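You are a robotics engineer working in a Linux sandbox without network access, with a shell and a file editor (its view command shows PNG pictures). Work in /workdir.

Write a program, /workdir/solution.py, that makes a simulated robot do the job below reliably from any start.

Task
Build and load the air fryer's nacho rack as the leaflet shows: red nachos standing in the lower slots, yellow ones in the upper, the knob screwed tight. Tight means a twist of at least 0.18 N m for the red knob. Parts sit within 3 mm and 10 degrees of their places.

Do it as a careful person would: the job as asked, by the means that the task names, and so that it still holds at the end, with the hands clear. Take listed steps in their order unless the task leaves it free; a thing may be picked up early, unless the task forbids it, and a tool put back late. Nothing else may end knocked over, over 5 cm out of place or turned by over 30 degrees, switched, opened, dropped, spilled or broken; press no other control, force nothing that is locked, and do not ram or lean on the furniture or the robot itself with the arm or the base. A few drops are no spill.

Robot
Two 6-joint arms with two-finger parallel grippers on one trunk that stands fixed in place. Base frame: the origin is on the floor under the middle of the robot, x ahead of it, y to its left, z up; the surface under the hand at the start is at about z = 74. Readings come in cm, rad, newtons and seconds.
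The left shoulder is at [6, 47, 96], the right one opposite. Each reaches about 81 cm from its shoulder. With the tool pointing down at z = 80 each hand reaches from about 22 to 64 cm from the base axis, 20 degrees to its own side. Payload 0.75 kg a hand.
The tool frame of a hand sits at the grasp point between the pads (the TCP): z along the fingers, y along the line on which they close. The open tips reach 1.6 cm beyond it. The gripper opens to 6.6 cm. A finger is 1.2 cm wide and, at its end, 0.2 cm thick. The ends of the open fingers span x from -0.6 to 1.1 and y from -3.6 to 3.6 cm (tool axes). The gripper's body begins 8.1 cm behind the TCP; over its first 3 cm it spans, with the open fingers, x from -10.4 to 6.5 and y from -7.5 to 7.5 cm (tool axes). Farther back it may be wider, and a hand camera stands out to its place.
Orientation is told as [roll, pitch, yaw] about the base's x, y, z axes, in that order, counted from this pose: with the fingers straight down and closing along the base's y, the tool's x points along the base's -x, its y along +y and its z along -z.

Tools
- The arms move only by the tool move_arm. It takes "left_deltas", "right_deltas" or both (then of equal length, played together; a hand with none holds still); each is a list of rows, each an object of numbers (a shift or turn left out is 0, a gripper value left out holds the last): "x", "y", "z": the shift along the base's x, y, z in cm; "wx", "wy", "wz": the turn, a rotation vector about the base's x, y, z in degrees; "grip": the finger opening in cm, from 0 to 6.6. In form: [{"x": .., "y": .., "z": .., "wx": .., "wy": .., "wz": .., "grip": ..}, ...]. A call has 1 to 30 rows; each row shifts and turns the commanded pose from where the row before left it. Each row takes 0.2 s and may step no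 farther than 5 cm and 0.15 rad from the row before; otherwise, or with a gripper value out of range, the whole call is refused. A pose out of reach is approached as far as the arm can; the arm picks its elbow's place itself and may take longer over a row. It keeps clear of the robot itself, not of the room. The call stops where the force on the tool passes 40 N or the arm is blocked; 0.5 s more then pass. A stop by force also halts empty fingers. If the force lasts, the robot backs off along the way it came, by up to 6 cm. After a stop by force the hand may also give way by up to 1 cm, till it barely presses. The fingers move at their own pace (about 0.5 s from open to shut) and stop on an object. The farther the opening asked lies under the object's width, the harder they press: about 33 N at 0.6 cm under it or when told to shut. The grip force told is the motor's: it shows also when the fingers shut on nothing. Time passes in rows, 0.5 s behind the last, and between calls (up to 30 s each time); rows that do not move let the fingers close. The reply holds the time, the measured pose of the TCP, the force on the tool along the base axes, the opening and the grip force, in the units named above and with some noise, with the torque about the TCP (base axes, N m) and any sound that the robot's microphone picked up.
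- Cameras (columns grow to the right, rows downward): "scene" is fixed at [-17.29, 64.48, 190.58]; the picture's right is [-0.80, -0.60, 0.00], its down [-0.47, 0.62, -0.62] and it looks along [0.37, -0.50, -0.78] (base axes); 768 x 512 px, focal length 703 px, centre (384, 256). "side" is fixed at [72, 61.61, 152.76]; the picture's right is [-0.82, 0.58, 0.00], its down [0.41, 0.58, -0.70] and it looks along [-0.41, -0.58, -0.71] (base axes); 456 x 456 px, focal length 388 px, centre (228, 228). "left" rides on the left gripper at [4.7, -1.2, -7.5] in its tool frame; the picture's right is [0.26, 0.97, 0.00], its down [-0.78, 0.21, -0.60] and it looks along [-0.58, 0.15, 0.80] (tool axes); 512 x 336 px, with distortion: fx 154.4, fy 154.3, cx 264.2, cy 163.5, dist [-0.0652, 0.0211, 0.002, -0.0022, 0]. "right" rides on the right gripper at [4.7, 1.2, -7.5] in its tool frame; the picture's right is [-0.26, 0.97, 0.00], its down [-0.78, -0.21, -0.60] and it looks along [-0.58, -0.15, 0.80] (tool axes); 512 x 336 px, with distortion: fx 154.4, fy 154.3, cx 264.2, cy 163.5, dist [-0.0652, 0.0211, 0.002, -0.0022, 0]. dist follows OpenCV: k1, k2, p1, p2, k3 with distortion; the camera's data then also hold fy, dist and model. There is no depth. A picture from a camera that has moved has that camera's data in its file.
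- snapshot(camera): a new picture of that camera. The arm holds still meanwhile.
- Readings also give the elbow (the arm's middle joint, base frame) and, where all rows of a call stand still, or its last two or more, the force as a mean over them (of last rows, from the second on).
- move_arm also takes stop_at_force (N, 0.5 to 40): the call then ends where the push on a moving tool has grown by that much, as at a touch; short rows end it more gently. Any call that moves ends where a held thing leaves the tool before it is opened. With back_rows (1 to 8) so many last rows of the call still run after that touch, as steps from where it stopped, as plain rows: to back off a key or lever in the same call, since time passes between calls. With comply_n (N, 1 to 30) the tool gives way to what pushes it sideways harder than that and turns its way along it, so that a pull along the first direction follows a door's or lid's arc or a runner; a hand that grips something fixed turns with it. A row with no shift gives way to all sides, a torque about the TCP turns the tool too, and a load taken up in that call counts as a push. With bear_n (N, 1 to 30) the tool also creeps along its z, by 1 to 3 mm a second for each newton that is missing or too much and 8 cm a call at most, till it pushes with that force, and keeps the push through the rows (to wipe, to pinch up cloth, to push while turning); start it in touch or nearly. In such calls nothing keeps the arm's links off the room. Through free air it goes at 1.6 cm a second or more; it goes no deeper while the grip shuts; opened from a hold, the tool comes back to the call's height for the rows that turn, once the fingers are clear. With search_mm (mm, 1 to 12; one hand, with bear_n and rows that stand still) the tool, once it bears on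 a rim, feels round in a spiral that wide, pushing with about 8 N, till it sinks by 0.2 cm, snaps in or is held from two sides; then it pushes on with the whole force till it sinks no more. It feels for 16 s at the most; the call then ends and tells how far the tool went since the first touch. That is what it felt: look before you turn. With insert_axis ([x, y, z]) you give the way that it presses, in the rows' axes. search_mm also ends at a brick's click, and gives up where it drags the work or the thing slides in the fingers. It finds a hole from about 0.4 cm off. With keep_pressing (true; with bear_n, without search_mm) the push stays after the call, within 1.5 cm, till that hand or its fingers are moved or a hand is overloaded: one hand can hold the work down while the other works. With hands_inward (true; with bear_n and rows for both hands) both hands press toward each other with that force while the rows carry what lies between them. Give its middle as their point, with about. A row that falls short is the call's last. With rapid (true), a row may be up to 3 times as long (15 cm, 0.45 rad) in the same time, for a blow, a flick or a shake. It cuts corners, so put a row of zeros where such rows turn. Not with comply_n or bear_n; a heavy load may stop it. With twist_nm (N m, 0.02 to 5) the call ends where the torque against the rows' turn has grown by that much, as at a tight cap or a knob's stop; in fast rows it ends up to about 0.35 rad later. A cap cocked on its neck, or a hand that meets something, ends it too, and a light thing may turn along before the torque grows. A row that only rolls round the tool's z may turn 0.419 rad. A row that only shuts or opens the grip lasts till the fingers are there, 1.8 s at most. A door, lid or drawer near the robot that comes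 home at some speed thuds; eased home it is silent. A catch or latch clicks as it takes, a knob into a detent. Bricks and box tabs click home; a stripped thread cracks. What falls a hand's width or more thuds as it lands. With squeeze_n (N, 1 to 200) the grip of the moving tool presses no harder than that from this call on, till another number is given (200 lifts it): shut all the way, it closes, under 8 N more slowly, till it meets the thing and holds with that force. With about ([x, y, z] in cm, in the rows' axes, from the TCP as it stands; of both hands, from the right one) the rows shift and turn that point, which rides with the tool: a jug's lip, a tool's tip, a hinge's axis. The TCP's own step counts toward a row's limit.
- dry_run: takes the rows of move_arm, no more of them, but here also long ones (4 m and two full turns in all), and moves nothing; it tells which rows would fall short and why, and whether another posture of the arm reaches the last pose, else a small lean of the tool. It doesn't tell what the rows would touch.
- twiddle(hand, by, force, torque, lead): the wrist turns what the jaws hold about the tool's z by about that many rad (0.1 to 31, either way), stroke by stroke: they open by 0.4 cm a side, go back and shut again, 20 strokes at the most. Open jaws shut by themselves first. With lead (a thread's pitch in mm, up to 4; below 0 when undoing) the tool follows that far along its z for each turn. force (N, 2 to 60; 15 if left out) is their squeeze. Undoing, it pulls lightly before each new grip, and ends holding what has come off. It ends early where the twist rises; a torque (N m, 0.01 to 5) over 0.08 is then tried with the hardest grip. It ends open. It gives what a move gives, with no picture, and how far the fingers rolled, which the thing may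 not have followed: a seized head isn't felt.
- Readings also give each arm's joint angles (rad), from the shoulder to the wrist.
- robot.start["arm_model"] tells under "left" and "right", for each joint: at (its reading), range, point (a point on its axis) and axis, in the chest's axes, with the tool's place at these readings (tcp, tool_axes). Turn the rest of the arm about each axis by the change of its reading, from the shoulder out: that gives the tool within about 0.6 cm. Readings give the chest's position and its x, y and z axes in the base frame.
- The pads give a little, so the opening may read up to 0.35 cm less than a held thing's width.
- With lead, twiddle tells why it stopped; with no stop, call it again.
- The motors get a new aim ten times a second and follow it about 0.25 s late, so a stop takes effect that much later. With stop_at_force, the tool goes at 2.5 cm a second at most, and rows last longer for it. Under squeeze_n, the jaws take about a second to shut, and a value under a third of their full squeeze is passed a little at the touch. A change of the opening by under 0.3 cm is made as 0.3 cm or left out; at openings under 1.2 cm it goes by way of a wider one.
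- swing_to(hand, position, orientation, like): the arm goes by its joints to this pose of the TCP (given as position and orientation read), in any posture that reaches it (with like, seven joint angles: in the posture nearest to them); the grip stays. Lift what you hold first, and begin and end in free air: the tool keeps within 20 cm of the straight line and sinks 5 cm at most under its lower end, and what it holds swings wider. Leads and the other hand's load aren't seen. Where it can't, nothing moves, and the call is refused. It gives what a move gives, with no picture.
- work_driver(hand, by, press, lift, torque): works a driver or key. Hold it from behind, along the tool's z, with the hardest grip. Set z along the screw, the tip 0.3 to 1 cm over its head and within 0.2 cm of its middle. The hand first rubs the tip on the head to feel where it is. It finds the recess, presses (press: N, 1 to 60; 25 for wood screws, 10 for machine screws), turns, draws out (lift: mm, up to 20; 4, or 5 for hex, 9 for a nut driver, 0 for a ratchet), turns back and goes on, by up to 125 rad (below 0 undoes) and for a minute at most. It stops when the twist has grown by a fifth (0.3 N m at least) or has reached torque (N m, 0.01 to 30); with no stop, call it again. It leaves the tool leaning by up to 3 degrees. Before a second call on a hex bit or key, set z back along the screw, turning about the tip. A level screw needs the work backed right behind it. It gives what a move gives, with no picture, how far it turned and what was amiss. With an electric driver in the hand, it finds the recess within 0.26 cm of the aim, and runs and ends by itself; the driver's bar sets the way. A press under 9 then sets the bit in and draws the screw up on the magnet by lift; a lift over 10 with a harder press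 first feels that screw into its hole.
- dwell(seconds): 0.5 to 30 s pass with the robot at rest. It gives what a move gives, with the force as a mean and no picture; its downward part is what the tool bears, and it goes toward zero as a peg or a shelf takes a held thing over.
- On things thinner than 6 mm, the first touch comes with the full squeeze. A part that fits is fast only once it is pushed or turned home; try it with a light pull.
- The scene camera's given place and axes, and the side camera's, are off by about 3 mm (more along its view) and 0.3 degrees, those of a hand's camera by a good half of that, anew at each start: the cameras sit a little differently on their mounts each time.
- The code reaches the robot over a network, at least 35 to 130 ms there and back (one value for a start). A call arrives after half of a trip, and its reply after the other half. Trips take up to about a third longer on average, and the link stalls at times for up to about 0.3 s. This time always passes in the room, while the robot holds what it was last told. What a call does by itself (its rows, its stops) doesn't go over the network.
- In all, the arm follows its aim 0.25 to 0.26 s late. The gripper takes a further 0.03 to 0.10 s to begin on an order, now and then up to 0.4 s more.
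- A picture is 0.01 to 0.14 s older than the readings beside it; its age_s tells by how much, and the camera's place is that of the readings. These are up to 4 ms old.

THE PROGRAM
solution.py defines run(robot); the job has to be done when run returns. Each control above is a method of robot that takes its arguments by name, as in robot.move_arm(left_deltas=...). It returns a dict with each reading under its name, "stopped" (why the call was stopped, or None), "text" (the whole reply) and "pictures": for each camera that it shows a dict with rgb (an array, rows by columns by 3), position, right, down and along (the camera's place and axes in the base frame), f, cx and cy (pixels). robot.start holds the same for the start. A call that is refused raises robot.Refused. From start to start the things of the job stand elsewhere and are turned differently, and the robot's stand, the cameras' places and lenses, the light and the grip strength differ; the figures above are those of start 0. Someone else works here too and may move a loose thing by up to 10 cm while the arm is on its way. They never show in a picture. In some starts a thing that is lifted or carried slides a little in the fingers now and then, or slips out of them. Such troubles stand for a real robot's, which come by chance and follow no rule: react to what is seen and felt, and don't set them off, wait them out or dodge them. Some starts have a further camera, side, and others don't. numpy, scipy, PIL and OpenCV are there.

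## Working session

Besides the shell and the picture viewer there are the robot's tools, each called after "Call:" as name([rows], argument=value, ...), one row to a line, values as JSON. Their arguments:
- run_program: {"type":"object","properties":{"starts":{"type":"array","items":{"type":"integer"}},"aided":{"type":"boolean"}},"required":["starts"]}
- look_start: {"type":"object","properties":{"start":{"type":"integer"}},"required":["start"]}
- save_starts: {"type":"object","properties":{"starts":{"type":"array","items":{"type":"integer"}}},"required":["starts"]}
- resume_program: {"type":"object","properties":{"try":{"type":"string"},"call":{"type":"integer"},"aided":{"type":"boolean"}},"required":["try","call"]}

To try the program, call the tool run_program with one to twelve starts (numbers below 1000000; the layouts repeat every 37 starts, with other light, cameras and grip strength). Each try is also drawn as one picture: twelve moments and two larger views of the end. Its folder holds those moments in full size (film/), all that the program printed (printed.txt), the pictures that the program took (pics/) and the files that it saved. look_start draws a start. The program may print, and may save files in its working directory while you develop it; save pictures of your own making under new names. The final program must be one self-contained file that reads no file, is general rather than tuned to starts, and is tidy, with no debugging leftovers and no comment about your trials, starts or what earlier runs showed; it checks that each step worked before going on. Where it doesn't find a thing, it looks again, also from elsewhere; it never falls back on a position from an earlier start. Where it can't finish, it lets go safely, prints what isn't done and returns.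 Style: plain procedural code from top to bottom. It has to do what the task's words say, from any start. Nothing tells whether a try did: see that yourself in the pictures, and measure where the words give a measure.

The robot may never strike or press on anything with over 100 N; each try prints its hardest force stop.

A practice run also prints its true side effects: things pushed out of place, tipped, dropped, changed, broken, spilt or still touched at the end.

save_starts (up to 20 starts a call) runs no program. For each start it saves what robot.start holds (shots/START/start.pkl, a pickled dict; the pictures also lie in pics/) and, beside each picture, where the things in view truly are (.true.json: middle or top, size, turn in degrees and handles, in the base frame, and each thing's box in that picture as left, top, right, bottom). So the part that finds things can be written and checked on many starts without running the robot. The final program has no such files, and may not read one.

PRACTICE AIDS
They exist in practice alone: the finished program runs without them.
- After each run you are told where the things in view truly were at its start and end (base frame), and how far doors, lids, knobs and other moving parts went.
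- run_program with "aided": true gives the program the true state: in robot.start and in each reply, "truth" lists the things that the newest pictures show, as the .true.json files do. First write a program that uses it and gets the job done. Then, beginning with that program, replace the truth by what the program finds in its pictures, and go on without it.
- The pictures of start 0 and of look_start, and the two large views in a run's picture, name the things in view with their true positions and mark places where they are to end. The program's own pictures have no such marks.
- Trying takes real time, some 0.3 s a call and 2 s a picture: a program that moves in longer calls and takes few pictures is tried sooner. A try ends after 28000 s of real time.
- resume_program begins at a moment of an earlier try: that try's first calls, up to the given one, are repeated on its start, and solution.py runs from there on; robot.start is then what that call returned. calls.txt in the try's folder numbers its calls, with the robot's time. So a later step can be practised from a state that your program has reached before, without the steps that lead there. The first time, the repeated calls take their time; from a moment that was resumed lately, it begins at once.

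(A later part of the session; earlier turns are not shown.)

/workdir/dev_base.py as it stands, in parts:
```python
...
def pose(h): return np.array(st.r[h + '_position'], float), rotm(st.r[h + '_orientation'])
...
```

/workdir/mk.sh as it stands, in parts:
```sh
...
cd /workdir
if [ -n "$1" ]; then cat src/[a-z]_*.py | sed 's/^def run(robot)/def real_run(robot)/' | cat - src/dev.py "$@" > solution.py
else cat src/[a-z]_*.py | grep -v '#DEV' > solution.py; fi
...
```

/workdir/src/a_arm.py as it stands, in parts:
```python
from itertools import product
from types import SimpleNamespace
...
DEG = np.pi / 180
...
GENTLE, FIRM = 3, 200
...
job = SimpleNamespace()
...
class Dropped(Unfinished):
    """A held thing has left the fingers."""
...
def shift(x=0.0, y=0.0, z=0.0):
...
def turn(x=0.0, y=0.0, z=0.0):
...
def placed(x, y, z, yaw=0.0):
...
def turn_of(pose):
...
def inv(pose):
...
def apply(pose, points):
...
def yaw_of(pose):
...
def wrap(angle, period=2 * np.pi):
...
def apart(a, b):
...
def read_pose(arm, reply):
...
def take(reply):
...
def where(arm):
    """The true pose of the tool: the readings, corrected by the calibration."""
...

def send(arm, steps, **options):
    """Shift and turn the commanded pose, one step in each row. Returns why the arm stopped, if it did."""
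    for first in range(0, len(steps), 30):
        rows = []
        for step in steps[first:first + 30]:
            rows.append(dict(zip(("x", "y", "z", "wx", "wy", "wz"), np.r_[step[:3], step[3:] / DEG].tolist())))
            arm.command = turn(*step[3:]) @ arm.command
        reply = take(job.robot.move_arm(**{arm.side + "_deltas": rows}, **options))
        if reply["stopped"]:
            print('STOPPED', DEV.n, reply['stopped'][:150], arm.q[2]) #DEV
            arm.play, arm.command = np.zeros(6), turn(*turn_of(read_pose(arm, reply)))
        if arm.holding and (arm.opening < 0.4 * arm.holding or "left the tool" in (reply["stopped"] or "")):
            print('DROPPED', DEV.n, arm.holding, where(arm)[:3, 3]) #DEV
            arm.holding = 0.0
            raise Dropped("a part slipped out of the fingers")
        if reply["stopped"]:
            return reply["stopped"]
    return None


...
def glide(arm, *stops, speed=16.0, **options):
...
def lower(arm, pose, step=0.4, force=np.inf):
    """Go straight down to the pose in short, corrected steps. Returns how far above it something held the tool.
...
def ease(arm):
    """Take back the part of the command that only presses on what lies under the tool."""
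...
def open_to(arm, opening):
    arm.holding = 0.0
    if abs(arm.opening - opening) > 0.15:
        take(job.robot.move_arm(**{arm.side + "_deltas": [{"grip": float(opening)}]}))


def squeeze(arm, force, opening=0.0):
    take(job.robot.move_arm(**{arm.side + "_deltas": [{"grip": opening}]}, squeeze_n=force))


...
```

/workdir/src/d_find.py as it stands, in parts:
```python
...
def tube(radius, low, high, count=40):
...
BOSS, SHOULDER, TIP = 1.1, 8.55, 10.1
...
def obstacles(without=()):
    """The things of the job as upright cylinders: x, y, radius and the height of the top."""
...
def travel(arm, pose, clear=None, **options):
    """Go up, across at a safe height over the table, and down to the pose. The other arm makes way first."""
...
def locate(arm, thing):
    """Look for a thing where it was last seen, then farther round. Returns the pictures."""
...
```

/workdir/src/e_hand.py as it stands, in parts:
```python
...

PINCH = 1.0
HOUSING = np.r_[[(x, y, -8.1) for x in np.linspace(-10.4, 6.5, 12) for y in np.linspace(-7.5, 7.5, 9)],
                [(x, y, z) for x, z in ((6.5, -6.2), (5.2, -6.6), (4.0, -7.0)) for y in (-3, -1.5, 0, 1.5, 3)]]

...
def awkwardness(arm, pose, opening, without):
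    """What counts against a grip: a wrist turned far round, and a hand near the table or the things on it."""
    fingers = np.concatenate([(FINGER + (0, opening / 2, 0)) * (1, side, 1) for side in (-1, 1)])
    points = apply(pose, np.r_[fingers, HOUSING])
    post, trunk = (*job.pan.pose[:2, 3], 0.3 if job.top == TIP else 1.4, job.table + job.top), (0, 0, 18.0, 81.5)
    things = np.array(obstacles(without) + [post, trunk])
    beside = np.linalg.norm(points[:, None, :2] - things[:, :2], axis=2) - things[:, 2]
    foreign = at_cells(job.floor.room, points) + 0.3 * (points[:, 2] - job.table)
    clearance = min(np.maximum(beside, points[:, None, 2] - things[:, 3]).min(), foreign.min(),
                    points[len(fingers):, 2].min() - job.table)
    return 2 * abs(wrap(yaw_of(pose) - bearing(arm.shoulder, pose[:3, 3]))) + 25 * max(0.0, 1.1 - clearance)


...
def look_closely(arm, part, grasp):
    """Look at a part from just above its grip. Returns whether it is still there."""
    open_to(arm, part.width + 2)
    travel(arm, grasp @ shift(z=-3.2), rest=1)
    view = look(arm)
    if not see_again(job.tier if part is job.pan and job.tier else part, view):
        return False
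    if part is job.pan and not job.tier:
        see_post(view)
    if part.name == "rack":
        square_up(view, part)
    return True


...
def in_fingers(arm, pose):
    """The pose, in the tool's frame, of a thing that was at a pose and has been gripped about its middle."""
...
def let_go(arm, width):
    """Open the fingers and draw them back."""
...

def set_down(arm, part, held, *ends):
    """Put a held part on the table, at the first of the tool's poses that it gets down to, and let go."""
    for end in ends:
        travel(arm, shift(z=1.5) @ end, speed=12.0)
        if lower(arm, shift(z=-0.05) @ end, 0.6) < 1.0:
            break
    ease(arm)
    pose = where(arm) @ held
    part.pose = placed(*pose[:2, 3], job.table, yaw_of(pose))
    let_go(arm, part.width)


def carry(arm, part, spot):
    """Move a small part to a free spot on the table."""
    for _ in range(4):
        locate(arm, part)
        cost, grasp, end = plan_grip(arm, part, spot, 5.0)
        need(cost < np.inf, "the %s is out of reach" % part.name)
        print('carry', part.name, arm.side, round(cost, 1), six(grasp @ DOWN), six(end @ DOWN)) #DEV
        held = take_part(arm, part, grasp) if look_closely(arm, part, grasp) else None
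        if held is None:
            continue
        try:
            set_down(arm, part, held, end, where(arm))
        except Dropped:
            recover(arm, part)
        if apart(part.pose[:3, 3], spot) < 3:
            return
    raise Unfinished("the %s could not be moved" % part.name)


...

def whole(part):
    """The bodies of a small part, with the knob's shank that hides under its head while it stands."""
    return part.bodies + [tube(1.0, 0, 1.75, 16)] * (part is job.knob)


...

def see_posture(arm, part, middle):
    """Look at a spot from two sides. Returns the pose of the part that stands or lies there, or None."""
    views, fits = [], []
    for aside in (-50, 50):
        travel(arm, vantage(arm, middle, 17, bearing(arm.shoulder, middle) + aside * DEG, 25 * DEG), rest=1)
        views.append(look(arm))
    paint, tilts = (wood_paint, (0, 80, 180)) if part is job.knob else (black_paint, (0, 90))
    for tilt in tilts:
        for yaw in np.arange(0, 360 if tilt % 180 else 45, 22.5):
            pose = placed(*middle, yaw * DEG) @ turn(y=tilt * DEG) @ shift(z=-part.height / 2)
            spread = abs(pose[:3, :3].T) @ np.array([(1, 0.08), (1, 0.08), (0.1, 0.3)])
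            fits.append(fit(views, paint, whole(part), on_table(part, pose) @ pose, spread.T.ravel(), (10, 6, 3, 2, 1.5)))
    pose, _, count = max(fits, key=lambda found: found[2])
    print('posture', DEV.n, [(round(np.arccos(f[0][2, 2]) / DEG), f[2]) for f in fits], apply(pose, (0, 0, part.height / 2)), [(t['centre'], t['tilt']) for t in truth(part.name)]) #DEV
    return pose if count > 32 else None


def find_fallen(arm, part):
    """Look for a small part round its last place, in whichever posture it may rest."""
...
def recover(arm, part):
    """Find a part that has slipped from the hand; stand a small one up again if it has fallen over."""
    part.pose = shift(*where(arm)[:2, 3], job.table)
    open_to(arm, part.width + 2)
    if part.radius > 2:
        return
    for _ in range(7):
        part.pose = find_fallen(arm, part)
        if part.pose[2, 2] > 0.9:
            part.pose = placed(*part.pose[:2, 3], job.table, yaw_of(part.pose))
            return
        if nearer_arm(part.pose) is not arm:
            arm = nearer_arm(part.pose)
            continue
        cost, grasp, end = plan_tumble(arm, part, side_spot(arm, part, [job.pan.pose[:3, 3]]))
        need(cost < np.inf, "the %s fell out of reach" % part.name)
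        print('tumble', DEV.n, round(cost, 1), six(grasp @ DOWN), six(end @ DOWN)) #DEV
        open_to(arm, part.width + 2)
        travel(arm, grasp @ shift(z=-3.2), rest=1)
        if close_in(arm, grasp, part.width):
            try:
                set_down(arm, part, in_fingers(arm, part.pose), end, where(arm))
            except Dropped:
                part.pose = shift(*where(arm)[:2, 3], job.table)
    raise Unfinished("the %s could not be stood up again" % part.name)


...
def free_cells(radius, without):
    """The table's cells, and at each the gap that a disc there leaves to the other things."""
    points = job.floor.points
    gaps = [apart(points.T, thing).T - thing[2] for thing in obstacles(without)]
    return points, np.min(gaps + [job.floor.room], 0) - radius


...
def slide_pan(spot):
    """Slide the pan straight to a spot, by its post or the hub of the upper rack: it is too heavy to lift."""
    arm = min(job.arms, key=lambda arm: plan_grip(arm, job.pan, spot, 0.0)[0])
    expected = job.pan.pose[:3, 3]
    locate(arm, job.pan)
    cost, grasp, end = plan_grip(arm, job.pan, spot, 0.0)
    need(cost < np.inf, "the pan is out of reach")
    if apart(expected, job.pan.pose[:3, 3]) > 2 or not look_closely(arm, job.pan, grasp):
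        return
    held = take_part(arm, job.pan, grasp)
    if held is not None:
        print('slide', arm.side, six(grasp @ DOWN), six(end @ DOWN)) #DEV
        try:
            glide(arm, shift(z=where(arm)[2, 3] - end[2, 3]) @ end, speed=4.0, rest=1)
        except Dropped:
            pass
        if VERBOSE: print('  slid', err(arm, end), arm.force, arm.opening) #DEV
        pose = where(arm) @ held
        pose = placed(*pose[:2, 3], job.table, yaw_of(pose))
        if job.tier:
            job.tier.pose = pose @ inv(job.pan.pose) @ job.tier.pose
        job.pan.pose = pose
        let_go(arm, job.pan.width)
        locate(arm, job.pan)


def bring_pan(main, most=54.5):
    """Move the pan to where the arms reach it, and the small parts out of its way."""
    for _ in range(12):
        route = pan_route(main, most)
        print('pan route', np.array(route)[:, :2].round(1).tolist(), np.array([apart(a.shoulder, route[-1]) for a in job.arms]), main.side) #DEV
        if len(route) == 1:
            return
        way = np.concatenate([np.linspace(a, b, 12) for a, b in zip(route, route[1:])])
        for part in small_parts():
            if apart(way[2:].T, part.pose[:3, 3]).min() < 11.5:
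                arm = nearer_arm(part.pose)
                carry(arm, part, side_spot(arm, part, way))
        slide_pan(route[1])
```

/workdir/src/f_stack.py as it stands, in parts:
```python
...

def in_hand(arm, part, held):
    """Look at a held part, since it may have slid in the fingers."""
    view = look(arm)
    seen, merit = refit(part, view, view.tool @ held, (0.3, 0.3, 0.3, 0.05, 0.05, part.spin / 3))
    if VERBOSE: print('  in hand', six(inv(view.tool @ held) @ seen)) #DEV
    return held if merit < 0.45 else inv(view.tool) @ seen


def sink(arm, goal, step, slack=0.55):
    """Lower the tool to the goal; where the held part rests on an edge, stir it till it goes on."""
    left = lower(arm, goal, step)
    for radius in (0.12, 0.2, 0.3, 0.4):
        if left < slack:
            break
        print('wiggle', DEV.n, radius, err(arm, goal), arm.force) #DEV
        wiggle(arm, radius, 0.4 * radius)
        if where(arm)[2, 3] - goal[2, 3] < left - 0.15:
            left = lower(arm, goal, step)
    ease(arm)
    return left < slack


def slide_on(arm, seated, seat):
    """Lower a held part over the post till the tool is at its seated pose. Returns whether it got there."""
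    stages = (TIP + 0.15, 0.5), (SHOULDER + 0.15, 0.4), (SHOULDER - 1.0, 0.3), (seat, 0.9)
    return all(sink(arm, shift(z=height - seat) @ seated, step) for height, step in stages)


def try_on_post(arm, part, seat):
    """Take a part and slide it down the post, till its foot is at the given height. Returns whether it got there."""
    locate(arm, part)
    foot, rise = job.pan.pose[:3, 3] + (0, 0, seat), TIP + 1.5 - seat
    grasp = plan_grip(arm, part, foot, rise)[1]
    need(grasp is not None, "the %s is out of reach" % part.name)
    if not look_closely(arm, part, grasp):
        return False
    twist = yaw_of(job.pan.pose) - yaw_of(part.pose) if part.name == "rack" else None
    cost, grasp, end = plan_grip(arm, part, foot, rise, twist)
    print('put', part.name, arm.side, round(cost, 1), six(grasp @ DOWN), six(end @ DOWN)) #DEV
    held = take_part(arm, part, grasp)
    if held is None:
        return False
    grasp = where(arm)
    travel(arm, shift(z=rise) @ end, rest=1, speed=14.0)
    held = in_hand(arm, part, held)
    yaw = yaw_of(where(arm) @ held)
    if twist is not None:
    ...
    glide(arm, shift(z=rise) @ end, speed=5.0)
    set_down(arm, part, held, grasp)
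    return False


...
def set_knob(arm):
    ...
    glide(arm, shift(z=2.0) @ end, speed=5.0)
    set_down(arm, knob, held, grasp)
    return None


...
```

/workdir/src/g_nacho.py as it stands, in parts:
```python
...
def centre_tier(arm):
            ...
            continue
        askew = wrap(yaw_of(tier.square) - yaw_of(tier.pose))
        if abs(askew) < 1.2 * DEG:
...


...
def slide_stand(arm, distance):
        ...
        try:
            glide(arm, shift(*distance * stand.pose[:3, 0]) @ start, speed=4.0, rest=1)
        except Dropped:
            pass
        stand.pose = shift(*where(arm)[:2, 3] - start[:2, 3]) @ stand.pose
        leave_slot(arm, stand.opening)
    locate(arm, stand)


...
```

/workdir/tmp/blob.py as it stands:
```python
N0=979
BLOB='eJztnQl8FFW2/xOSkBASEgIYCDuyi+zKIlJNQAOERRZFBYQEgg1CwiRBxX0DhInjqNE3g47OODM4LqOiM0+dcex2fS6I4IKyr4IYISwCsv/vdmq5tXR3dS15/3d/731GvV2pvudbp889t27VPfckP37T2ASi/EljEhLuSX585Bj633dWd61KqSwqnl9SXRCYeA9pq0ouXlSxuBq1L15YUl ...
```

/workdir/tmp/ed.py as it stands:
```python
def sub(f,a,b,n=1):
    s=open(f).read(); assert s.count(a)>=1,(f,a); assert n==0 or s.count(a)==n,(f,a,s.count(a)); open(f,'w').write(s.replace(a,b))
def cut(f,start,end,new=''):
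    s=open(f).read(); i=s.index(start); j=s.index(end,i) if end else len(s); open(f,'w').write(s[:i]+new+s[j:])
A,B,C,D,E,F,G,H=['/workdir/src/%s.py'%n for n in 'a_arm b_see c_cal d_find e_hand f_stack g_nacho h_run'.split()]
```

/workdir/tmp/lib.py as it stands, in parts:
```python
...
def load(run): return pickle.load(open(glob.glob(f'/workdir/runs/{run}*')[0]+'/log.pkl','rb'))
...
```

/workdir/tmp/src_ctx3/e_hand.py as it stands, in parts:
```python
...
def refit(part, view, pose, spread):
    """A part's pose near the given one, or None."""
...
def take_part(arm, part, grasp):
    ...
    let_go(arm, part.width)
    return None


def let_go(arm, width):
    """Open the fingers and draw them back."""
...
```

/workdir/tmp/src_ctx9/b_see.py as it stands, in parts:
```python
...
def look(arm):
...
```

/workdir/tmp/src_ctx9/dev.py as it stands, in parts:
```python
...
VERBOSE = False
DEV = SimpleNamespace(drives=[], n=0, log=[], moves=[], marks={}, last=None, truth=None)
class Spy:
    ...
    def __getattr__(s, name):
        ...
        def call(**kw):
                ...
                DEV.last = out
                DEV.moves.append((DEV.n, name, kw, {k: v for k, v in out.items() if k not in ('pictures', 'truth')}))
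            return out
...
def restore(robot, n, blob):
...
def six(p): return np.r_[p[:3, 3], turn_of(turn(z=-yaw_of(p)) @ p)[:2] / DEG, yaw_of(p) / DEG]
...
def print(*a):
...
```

```bash
cd /workdir
cat tmp/e91.py | head -30; cat tmp/res.py; python3 - <<'E'
import pickle,glob,numpy as np
lat=[]
for dname in sorted(glob.glob('/workdir/runs/050*')+glob.glob('/workdir/runs/045*')):
    L=pickle.load(open(dname+'/log.pkl','rb')); seen=set()
    for e in L:
        T=e['truth']; T=T['things'] if isinstance(T,dict) else T
        R=[t for t in T if 'rack' in t['name'] and abs(t['foot_top_z'][0]-75.1)<.15]
        if not R: continue
        for t in T:
            d=np.subtract(t['centre'],R[0]['centre'])
            if 'red' in t['name'] and abs(np.hypot(*d[:2])-5.3)<.7 and abs(t['foot_top_z'][0]-75.4)<.15:
                a=np.degrees(np.arctan2(d[1],d[0]))-R[0]['yaw']; a=(a+22.5)%45-22.5
                key=(tuple(t['centre']),tuple(R[0]['centre']),t['tilt'])
                if key not in seen: seen.add(key); lat.append((t['tilt'],np.radians(a)*5.3))
lat=np.array(lat)
for k in sorted(set(lat[:,0])): s=lat[lat[:,0]==k,1]; print(k,len(s),abs(s).mean().round(3),abs(s).std().round(3))
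print(T[5])
E
```

```text
def reds(arm):
    locate(arm, job.pan)
    R = [t for t in truth('rack') if abs(t['foot_top_z'][0] - 75.1) < .25]; out = np.full(8, np.nan); lean = 0
    for t in truth('nacho'):
        d = np.subtract(t['centre'], R[0]['centre'])
        if np.hypot(*d[:2]) < 7 and t['foot_top_z'][0] < 76: out[int(round((np.degrees(np.arctan2(d[1], d[0])) - R[0]['yaw']) / 45)) % 8] = np.hypot(*d[:2]) - 5.3; lean += t['tilt'] > 5
    print('! reds', out, out.mean().round(2), lean, [(t['centre'][:2], t['yaw']) for t in truth('pan')])
def experiment(robot):
    restore(robot, N0, BLOB); take(robot.start)
    arm = [a for a in job.arms if a.side == job.main.side][0]
    reds(arm)
    screw_knob(arm)
    reds(arm)
    print('!', [l.split('[(')[-1][1:11] for l in OUT if l.startswith('stroke')])
import sys,pickle,glob
m=pickle.load(open(glob.glob(f'/workdir/runs/{sys.argv[1]}*')[0]+'/marks.pkl','rb')); n,b=m[sys.argv[2]]
open('/workdir/tmp/blob.py','w').write(f'N0={n}\nBLOB={b!r}\n'); print(n,len(b),{k:v[0] for k,v in m.items()})
0.0 1381 0.048 0.038
1.0 60 0.043 0.035
2.0 8 0.093 0.035
5.0 1 0.229 0.0
6.0 13 0.215 0.034
7.0 9 0.216 0.033
8.0 12 0.268 0.044
9.0 168 0.294 0.049
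10.0 2 0.325 0.017
{'name': 'red chilli nacho', 'centre': [36.1, 48.6, 77.5], 'size': [5.2, 0.3, 4.5], 'yaw': -80.0, 'tilt': 0, 'foot_top_z': [75.2, 79.7]}
```

```bash
cd /workdir && python3 - <<'E'
import sys; sys.path.insert(0,'tmp')
from ed import *
sub('src/dev.py',"DEV.moves.append((DEV.n, name, kw, {k: v for k, v in out.items() if k not in ('pictures', 'truth')}))",
"""import sys
                fr = sys._getframe(1); tag = []
                while fr and len(tag) < 7: tag.append(fr.f_code.co_name); fr = fr.f_back
                o = {k: v for k, v in out.items() if k not in ('pictures', 'truth')}; o['tag'] = '<'.join(tag)
                T = out.get('truth'); T = T['things'] if isinstance(T, dict) else T
                o['T'] = [(t['name'], t['centre'], t['yaw'], t['tilt']) for t in T or []]
                DEV.moves.append((DEV.n, name, kw, o))""")
E
cat > tmp/e100.py <<'E'
def experiment(robot):
    restore(robot, N0, BLOB); take(robot.start)
    arm = [a for a in job.arms if a.side == job.main.side][0]
    locate(arm, job.pan)
    print('!', DEV.moves[-1][3]['T'][:3])
    slide_pan(job.pan.pose[:3, 3] + (2, 0, 0))
    for m in DEV.moves[-8:]: print('!', m[0], m[3]['tag'][:30], m[3]['T'][:1])
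E
python3 tmp/res.py 050_start20 5; ./mk.sh tmp/blob.py tmp/e100.py
```

```text
857 24668 {'survey': 49, '1': 82, '2': 142, '3': 182, '4': 758, '5': 857, '6': 1068, '7': 1425, '8': 1461}
```

Call:
resume_program(try="050_start20", call=857, aided=true)

```text
start 20: the program ran to its end; ended at 1160 s after 18 calls; force stops 1, the hardest at 40 N; side effects: none; picture: runs/051_start20/film.png
truly, at the start (base frame, cm): black drip pan middle [57.0, -3.5, 79.1], turned -88.0 degrees; round slotted rack middle [45.4, 19.4, 75.0], turned -78.0 degrees; round slotted rack middle [46.8, -23.1, 75.0], turned 179.0 degrees; black riser middle [63.6, 21.4, 75.8], turned -149.0 degrees; red chilli nacho middle [47.4, 38.2, 77.5], turned -96.0 degrees; red chilli nacho middle [53.5, 37.6, 77.5], turned -96.0 degrees; red chilli nacho middle [56.6, 37.2, 77.5], turned -96.0 degrees; red chilli nacho middle [65.8, 36.2, 77.5], turned -96.0 degrees; red chilli nacho middle [49.4, -40.8, 77.5], turned -89.0 degrees; red chilli nacho middle [58.7, -40.7, 77.5], turned -89.0 degrees; red chilli nacho middle [61.8, -40.7, 77.5], turned -89.0 degrees; red chilli nacho middle [68.0, -40.6, 77.5], turned -89.0 degrees; yellow corn nacho middle [50.4, 37.9, 77.5], turned -96.0 degrees; yellow corn nacho middle [59.7, 36.9, 77.5], turned -96.0 degrees; yellow corn nacho middle [62.8, 36.5, 77.5], turned -96.0 degrees; yellow corn nacho middle [68.9, 35.9, 77.5], turned -96.0 degrees
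truly, at the end (base frame, cm): black drip pan middle [42.1, -4.9, 79.1], turned -89.0 degrees; round slotted rack middle [42.2, -4.8, 81.8], turned -89.0 degrees; round slotted rack middle [42.1, -4.8, 76.1], turned -180.0 degrees; black riser middle [42.1, -4.9, 79.0], turned 169.0 degrees; red chilli nacho middle [38.4, -8.6, 77.7], turned -134.0 degrees; red chilli nacho middle [42.1, 0.5, 77.7], turned -90.0 degrees; red chilli nacho middle [42.1, -10.1, 77.7], turned -90.0 degrees; red chilli nacho middle [38.3, -1.0, 77.7], turned -45.0 degrees; red chilli nacho middle [36.7, -4.8, 77.7], turned -180.0 degrees; red chilli nacho middle [45.8, -8.5, 77.7], turned -44.0 degrees; red chilli nacho middle [45.9, -1.1, 77.7], turned -136.0 degrees; red chilli nacho middle [47.3, -4.8, 77.7], turned -180.0 degrees; yellow corn nacho middle [43.9, 38.8, 77.5], turned -96.0 degrees; yellow corn nacho middle [53.5, 37.6, 77.5], turned -96.0 degrees; yellow corn nacho middle [56.2, 37.3, 77.5], turned -96.0 degrees; yellow corn nacho middle [62.8, 36.6, 77.5], turned -96.0 degrees
! [('black drip pan', [41.5, -5.2, 79.1], -89.0, 0), ('round slotted rack', [41.5, -5.2, 81.8], -90.0, 0), ('round slotted rack', [41.5, -5.2, 76.1], 180.0, 0)]
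! 867 send<drive<lower<close_in<take [('black drip pan', [41.5, -5.2, 79.1], -89.0, 0)]
! 868 send<drive<lower<close_in<take [('black drip pan', [41.5, -5.2, 79.1], -89.0, 0)]
! 869 squeeze<shut_on<close_in<take_ [('black drip pan', [41.5, -5.2, 79.1], -89.0, 0)]
! 870 squeeze<shut_on<close_in<take_ [('black drip pan', [41.5, -5.2, 79.1], -89.0, 0)]
! 871 send<drive<glide<slide_pan<exp [('black drip pan', [42.1, -4.9, 79.1], -89.0, 0)]
! 872 open_to<let_go<slide_pan<exper [('black drip pan', [42.1, -4.9, 79.1], -89.0, 0)]
! 873 send<drive<glide<let_go<slide_ [('black drip pan', [42.1, -4.9, 79.1], -89.0, 0)]
! 874 send<drive<glide<travel<locate [('black drip pan', [42.1, -4.9, 79.1], -89.0, 0)]
```

```bash
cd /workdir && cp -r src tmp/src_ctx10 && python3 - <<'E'
import sys; sys.path.insert(0,'tmp')
from ed import *
# one place for orders and stops
sub(A,'''def send(arm, steps, **options):''','''def order(arm, rows, **options):
    """Play rows with one arm. Returns why it stopped, if it did; its command is then where it stands."""
    reply = take(job.robot.move_arm(**{arm.side + "_deltas": rows}, **options))
    if reply["stopped"]:
        print('STOPPED', DEV.n, reply['stopped'][:70]) #DEV
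        arm.play, arm.command = np.zeros(6), turn(*turn_of(read_pose(arm, reply)))
    return reply["stopped"]


def send(arm, steps, **options):''')
cut(A,'''        reply = take(job.robot.move_arm(**{arm.side + "_deltas": rows}, **options))
        if reply["stopped"]:
            print('STOPPED', DEV.n, reply['stopped'][:150]''','''    return None


def drive''','''        stopped = order(arm, rows, **options)
        if arm.holding and (arm.opening < 0.4 * arm.holding or "left the tool" in (stopped or "")):
            print('DROPPED', DEV.n, arm.holding, where(arm)[:3, 3]) #DEV
            arm.holding = 0.0
            raise Dropped("a part slipped out of the fingers")
        if stopped:
            return stopped
''')
sub(A,'''        take(job.robot.move_arm(**{arm.side + "_deltas": [{"grip": float(opening)}]}))''','''        order(arm, [{"grip": float(opening)}])''')
sub(A,'''    take(job.robot.move_arm(**{arm.side + "_deltas": [{"grip": opening}]}, squeeze_n=force))''','''    order(arm, [{"grip": opening}], squeeze_n=force)''')
# the robot's deck
sub(E,'''PINCH = 1.0
''','''PINCH = 1.0
DECK_FRONT, DECK_TOP = 17.8, 84.0
''')
sub(E,'''    post, trunk = (*job.pan.pose[:2, 3], 0.3 if job.top == TIP else 1.4, job.table + job.top), (0, 0, 18.0, 81.5)
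    things = np.array(obstacles(without) + [post, trunk])
''','''    post = (*job.pan.pose[:2, 3], 0.3 if job.top == TIP else 1.4, job.table + job.top)
    things = np.array(obstacles(without) + [post])
''')
sub(E,'''    clearance = min(np.maximum(beside, points[:, None, 2] - things[:, 3]).min(), foreign.min(),
''','''    deck = np.maximum(points[:, 0] - DECK_FRONT, points[:, 2] - DECK_TOP)
    clearance = min(np.maximum(beside, points[:, None, 2] - things[:, 3]).min(), foreign.min(), deck.min(),
''')
sub(E,'''np.min(gaps + [job.floor.room], 0) - radius''','''np.min(gaps + [job.floor.room, points[..., 0] - DECK_FRONT], 0) - radius''')
# setting down
cut(F,'def in_hand(','def sink(')
cut(E,'def set_down(','def carry(','''def in_hand(arm, part, held):
    """Look at a held part, since it may have slid in the fingers."""
    view = look(arm)
    seen, merit = refit(part, view, view.tool @ held, (0.3, 0.3, 0.3, 0.05, 0.05, part.spin / 3))
    if VERBOSE: print('  in hand', six(inv(view.tool @ held) @ seen)) #DEV
    return held if merit < 0.45 else inv(view.tool) @ seen


def whole(part):
    """The bodies of a part, with the knob's shank that hides under its head while it stands."""
    return part.bodies + [tube(1.0, 0, 1.75, 16)] * (part is job.knob)


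def on_table(part, pose):
    """The shift up or down that brings a part's lowest point onto the table."""
    return shift(z=job.table - apply(pose, np.vstack(whole(part) + [np.zeros(3)]))[:, 2].min())


def set_down(arm, part, held, *ends):
    """Put a held part on the table, at the first of the tool's poses that it gets down to, and let go."""
    for end in ends:
        travel(arm, shift(z=2.0) @ end, speed=12.0, rest=1)
        held = in_hand(arm, part, held)
        if lower(arm, shift(z=-0.1) @ on_table(part, end @ held) @ end, 0.5, 9.0) < 1.4:
            break
    ease(arm)
    pose = where(arm) @ held
    part.pose = placed(*pose[:2, 3], job.table, yaw_of(pose))
    squeeze(arm, GENTLE)
    let_go(arm, part.width)


''')
cut(E,'''def whole(part):
    """The bodies of a small part''','def see_posture(')
sub(E,'''        try:
            set_down(arm, part, held, end, where(arm))
        except Dropped:
            recover(arm, part)
        if apart''','''        with suppress(Dropped):
            set_down(arm, part, held, end, where(arm))
        recover(arm, part)
        if apart''')
sub(A,'from itertools import product','from contextlib import suppress\nfrom itertools import product')
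sub(E,'''    """Find a part that has slipped from the hand; stand a small one up again if it has fallen over."""''','''    """Find a part that has left the hand; stand a small one up again if it has fallen over."""''')
sub(E,'''        try:
            glide(arm, shift(z=where(arm)[2, 3] - end[2, 3]) @ end, speed=4.0, rest=1)
        except Dropped:
            pass
''','''        with suppress(Dropped):
            glide(arm, shift(z=where(arm)[2, 3] - end[2, 3]) @ end, speed=4.0, rest=1)
''')
sub(G,'''        try:
            glide(arm, shift(*distance * stand.pose[:3, 0]) @ start, speed=4.0, rest=1)
        except Dropped:
            pass
''','''        with suppress(Dropped):
            glide(arm, shift(*distance * stand.pose[:3, 0]) @ start, speed=4.0, rest=1)
''')
sub(F,'''    set_down(arm, part, held, grasp)
    return False''','''    set_down(arm, part, held, grasp)
    recover(arm, part)
    return False''')
sub(F,'''    set_down(arm, knob, held, grasp)
    return None''','''    set_down(arm, knob, held, grasp)
    recover(arm, knob)
    return None''')
# no needless slides once the red nachos are shut in
sub(E,'''    """Move the pan to where the arms reach it, and the small parts out of its way."""
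    for _ in range(12):
        route''','''    """Move the pan to where the arms reach it, and the small parts out of its way.

    Under the upper rack, nachos that a jolt tips over cannot be righted: with it on, the pan moves only if it must.
    """
    for _ in range(12):
        if job.tier and job.tier.foot > BOSS and apart(main.shoulder, job.pan.pose[:3, 3]) < most + 2.5:
            return
        route''')
sub(H,'''> 64:''','''> 66.5:''')
sub(F,'''    if part.name == "rack":
        job.tier = part
''','''    if part.name == "rack":
        part.square, job.tier = job.tier and job.tier.square, part
''')
sub(G,'''askew = wrap(yaw_of(tier.square) - yaw_of(tier.pose))''','''askew = wrap(yaw_of(tier.square) - yaw_of(tier.pose), 45 * DEG)''')
E
grep -n "def recover" -A 28 src/e_hand.py; ./mk.sh tmp/full.py
```

```text
221:def recover(arm, part):
222-    """Find a part that has left the hand; stand a small one up again if it has fallen over."""
223-    part.pose = shift(*where(arm)[:2, 3], job.table)
224-    open_to(arm, part.width + 2)
225-    if part.radius > 2:
226-        return
227-    for _ in range(7):
228-        part.pose = find_fallen(arm, part)
229-        if part.pose[2, 2] > 0.9:
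230-            part.pose = placed(*part.pose[:2, 3], job.table, yaw_of(part.pose))
231-            return
232-        if nearer_arm(part.pose) is not arm:
233-            arm = nearer_arm(part.pose)
234-            continue
235-        cost, grasp, end = plan_tumble(arm, part, side_spot(arm, part, [job.pan.pose[:3, 3]]))
236-        need(cost < np.inf, "the %s fell out of reach" % part.name)
237-        print('tumble', DEV.n, round(cost, 1), six(grasp @ DOWN), six(end @ DOWN)) #DEV
238-        open_to(arm, part.width + 2)
239-        travel(arm, grasp @ shift(z=-3.2), rest=1)
240-        if close_in(arm, grasp, part.width):
241-            try:
242-                set_down(arm, part, in_fingers(arm, part.pose), end, where(arm))
243-            except Dropped:
244-                part.pose = shift(*where(arm)[:2, 3], job.table)
245-    raise Unfinished("the %s could not be stood up again" % part.name)
246-
247-
248-# ---------------------------------------------------------------- making room
249-
```

```bash
cd /workdir && python3 - <<'E'
import sys; sys.path.insert(0,'tmp')
from ed import *
sub(E,''' @ end, 0.5, 9.0) < 1.4:''',''' @ end, 0.5) < 1.4:''')
sub(E,'''    squeeze(arm, GENTLE)
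    let_go(arm, part.width)


def carry''','''    let_go(arm, part.width)


def carry''')
cut(E,'def recover(','''        if part.pose[2, 2] > 0.9:''','''def recover(arm, part):
    """Find a part that has left the hand; stand a small one up again if it has fallen over."""
    open_to(arm, part.width + 2)
    for _ in range(7):
        if job.busy is arm and apart(part.pose[:3, 3], where(arm)[:3, 3]) > 5:
            part.pose = shift(*where(arm)[:2, 3], job.table)
        if part.radius > 2:
            return
        part.pose = find_fallen(arm, part)
''')
sub(E,'''            try:
                set_down(arm, part, in_fingers(arm, part.pose), end, where(arm))
            except Dropped:
                part.pose = shift(*where(arm)[:2, 3], job.table)
''','''            with suppress(Dropped):
                set_down(arm, part, in_fingers(arm, part.pose), end, where(arm))
''')
E
./mk.sh tmp/full.py; grep -n "def screw_knob" -A 26 src/f_stack.py
```

```text
206:def screw_knob(arm):
207-    """Screw the knob on the post, tight."""
208-    knob = job.knob
209-    for _ in range(6):
210-        try:
211-            held = set_knob(arm)
212-            if held is None:
213-                continue
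214-            job.loose = [other for other in job.loose if other is not knob]
215-            knob.foot, job.top = job.pan.height, job.pan.height + knob.height
216-            if turn_knob(arm, held):
217-                break
218-        except Dropped:
219-            pass
220-        knob.foot = 0.0
221-        recover(arm, knob)
222-    else:
223-        raise Unfinished("the knob did not go on the post")
224-    job.pan.pinch, job.pan.width = knob.foot + knob.pinch, knob.width
225-    view = locate(arm, job.pan)[-1]
226-    see_again(knob, view)
227-    print('knob over seat', knob.pose[2, 3] - job.pan.pose[2, 3] - knob.foot) #DEV
228-    need(knob.pose[2, 3] - job.pan.pose[2, 3] < knob.foot + 0.4, "the knob is tight but not down on the rack")
229-
230-
```

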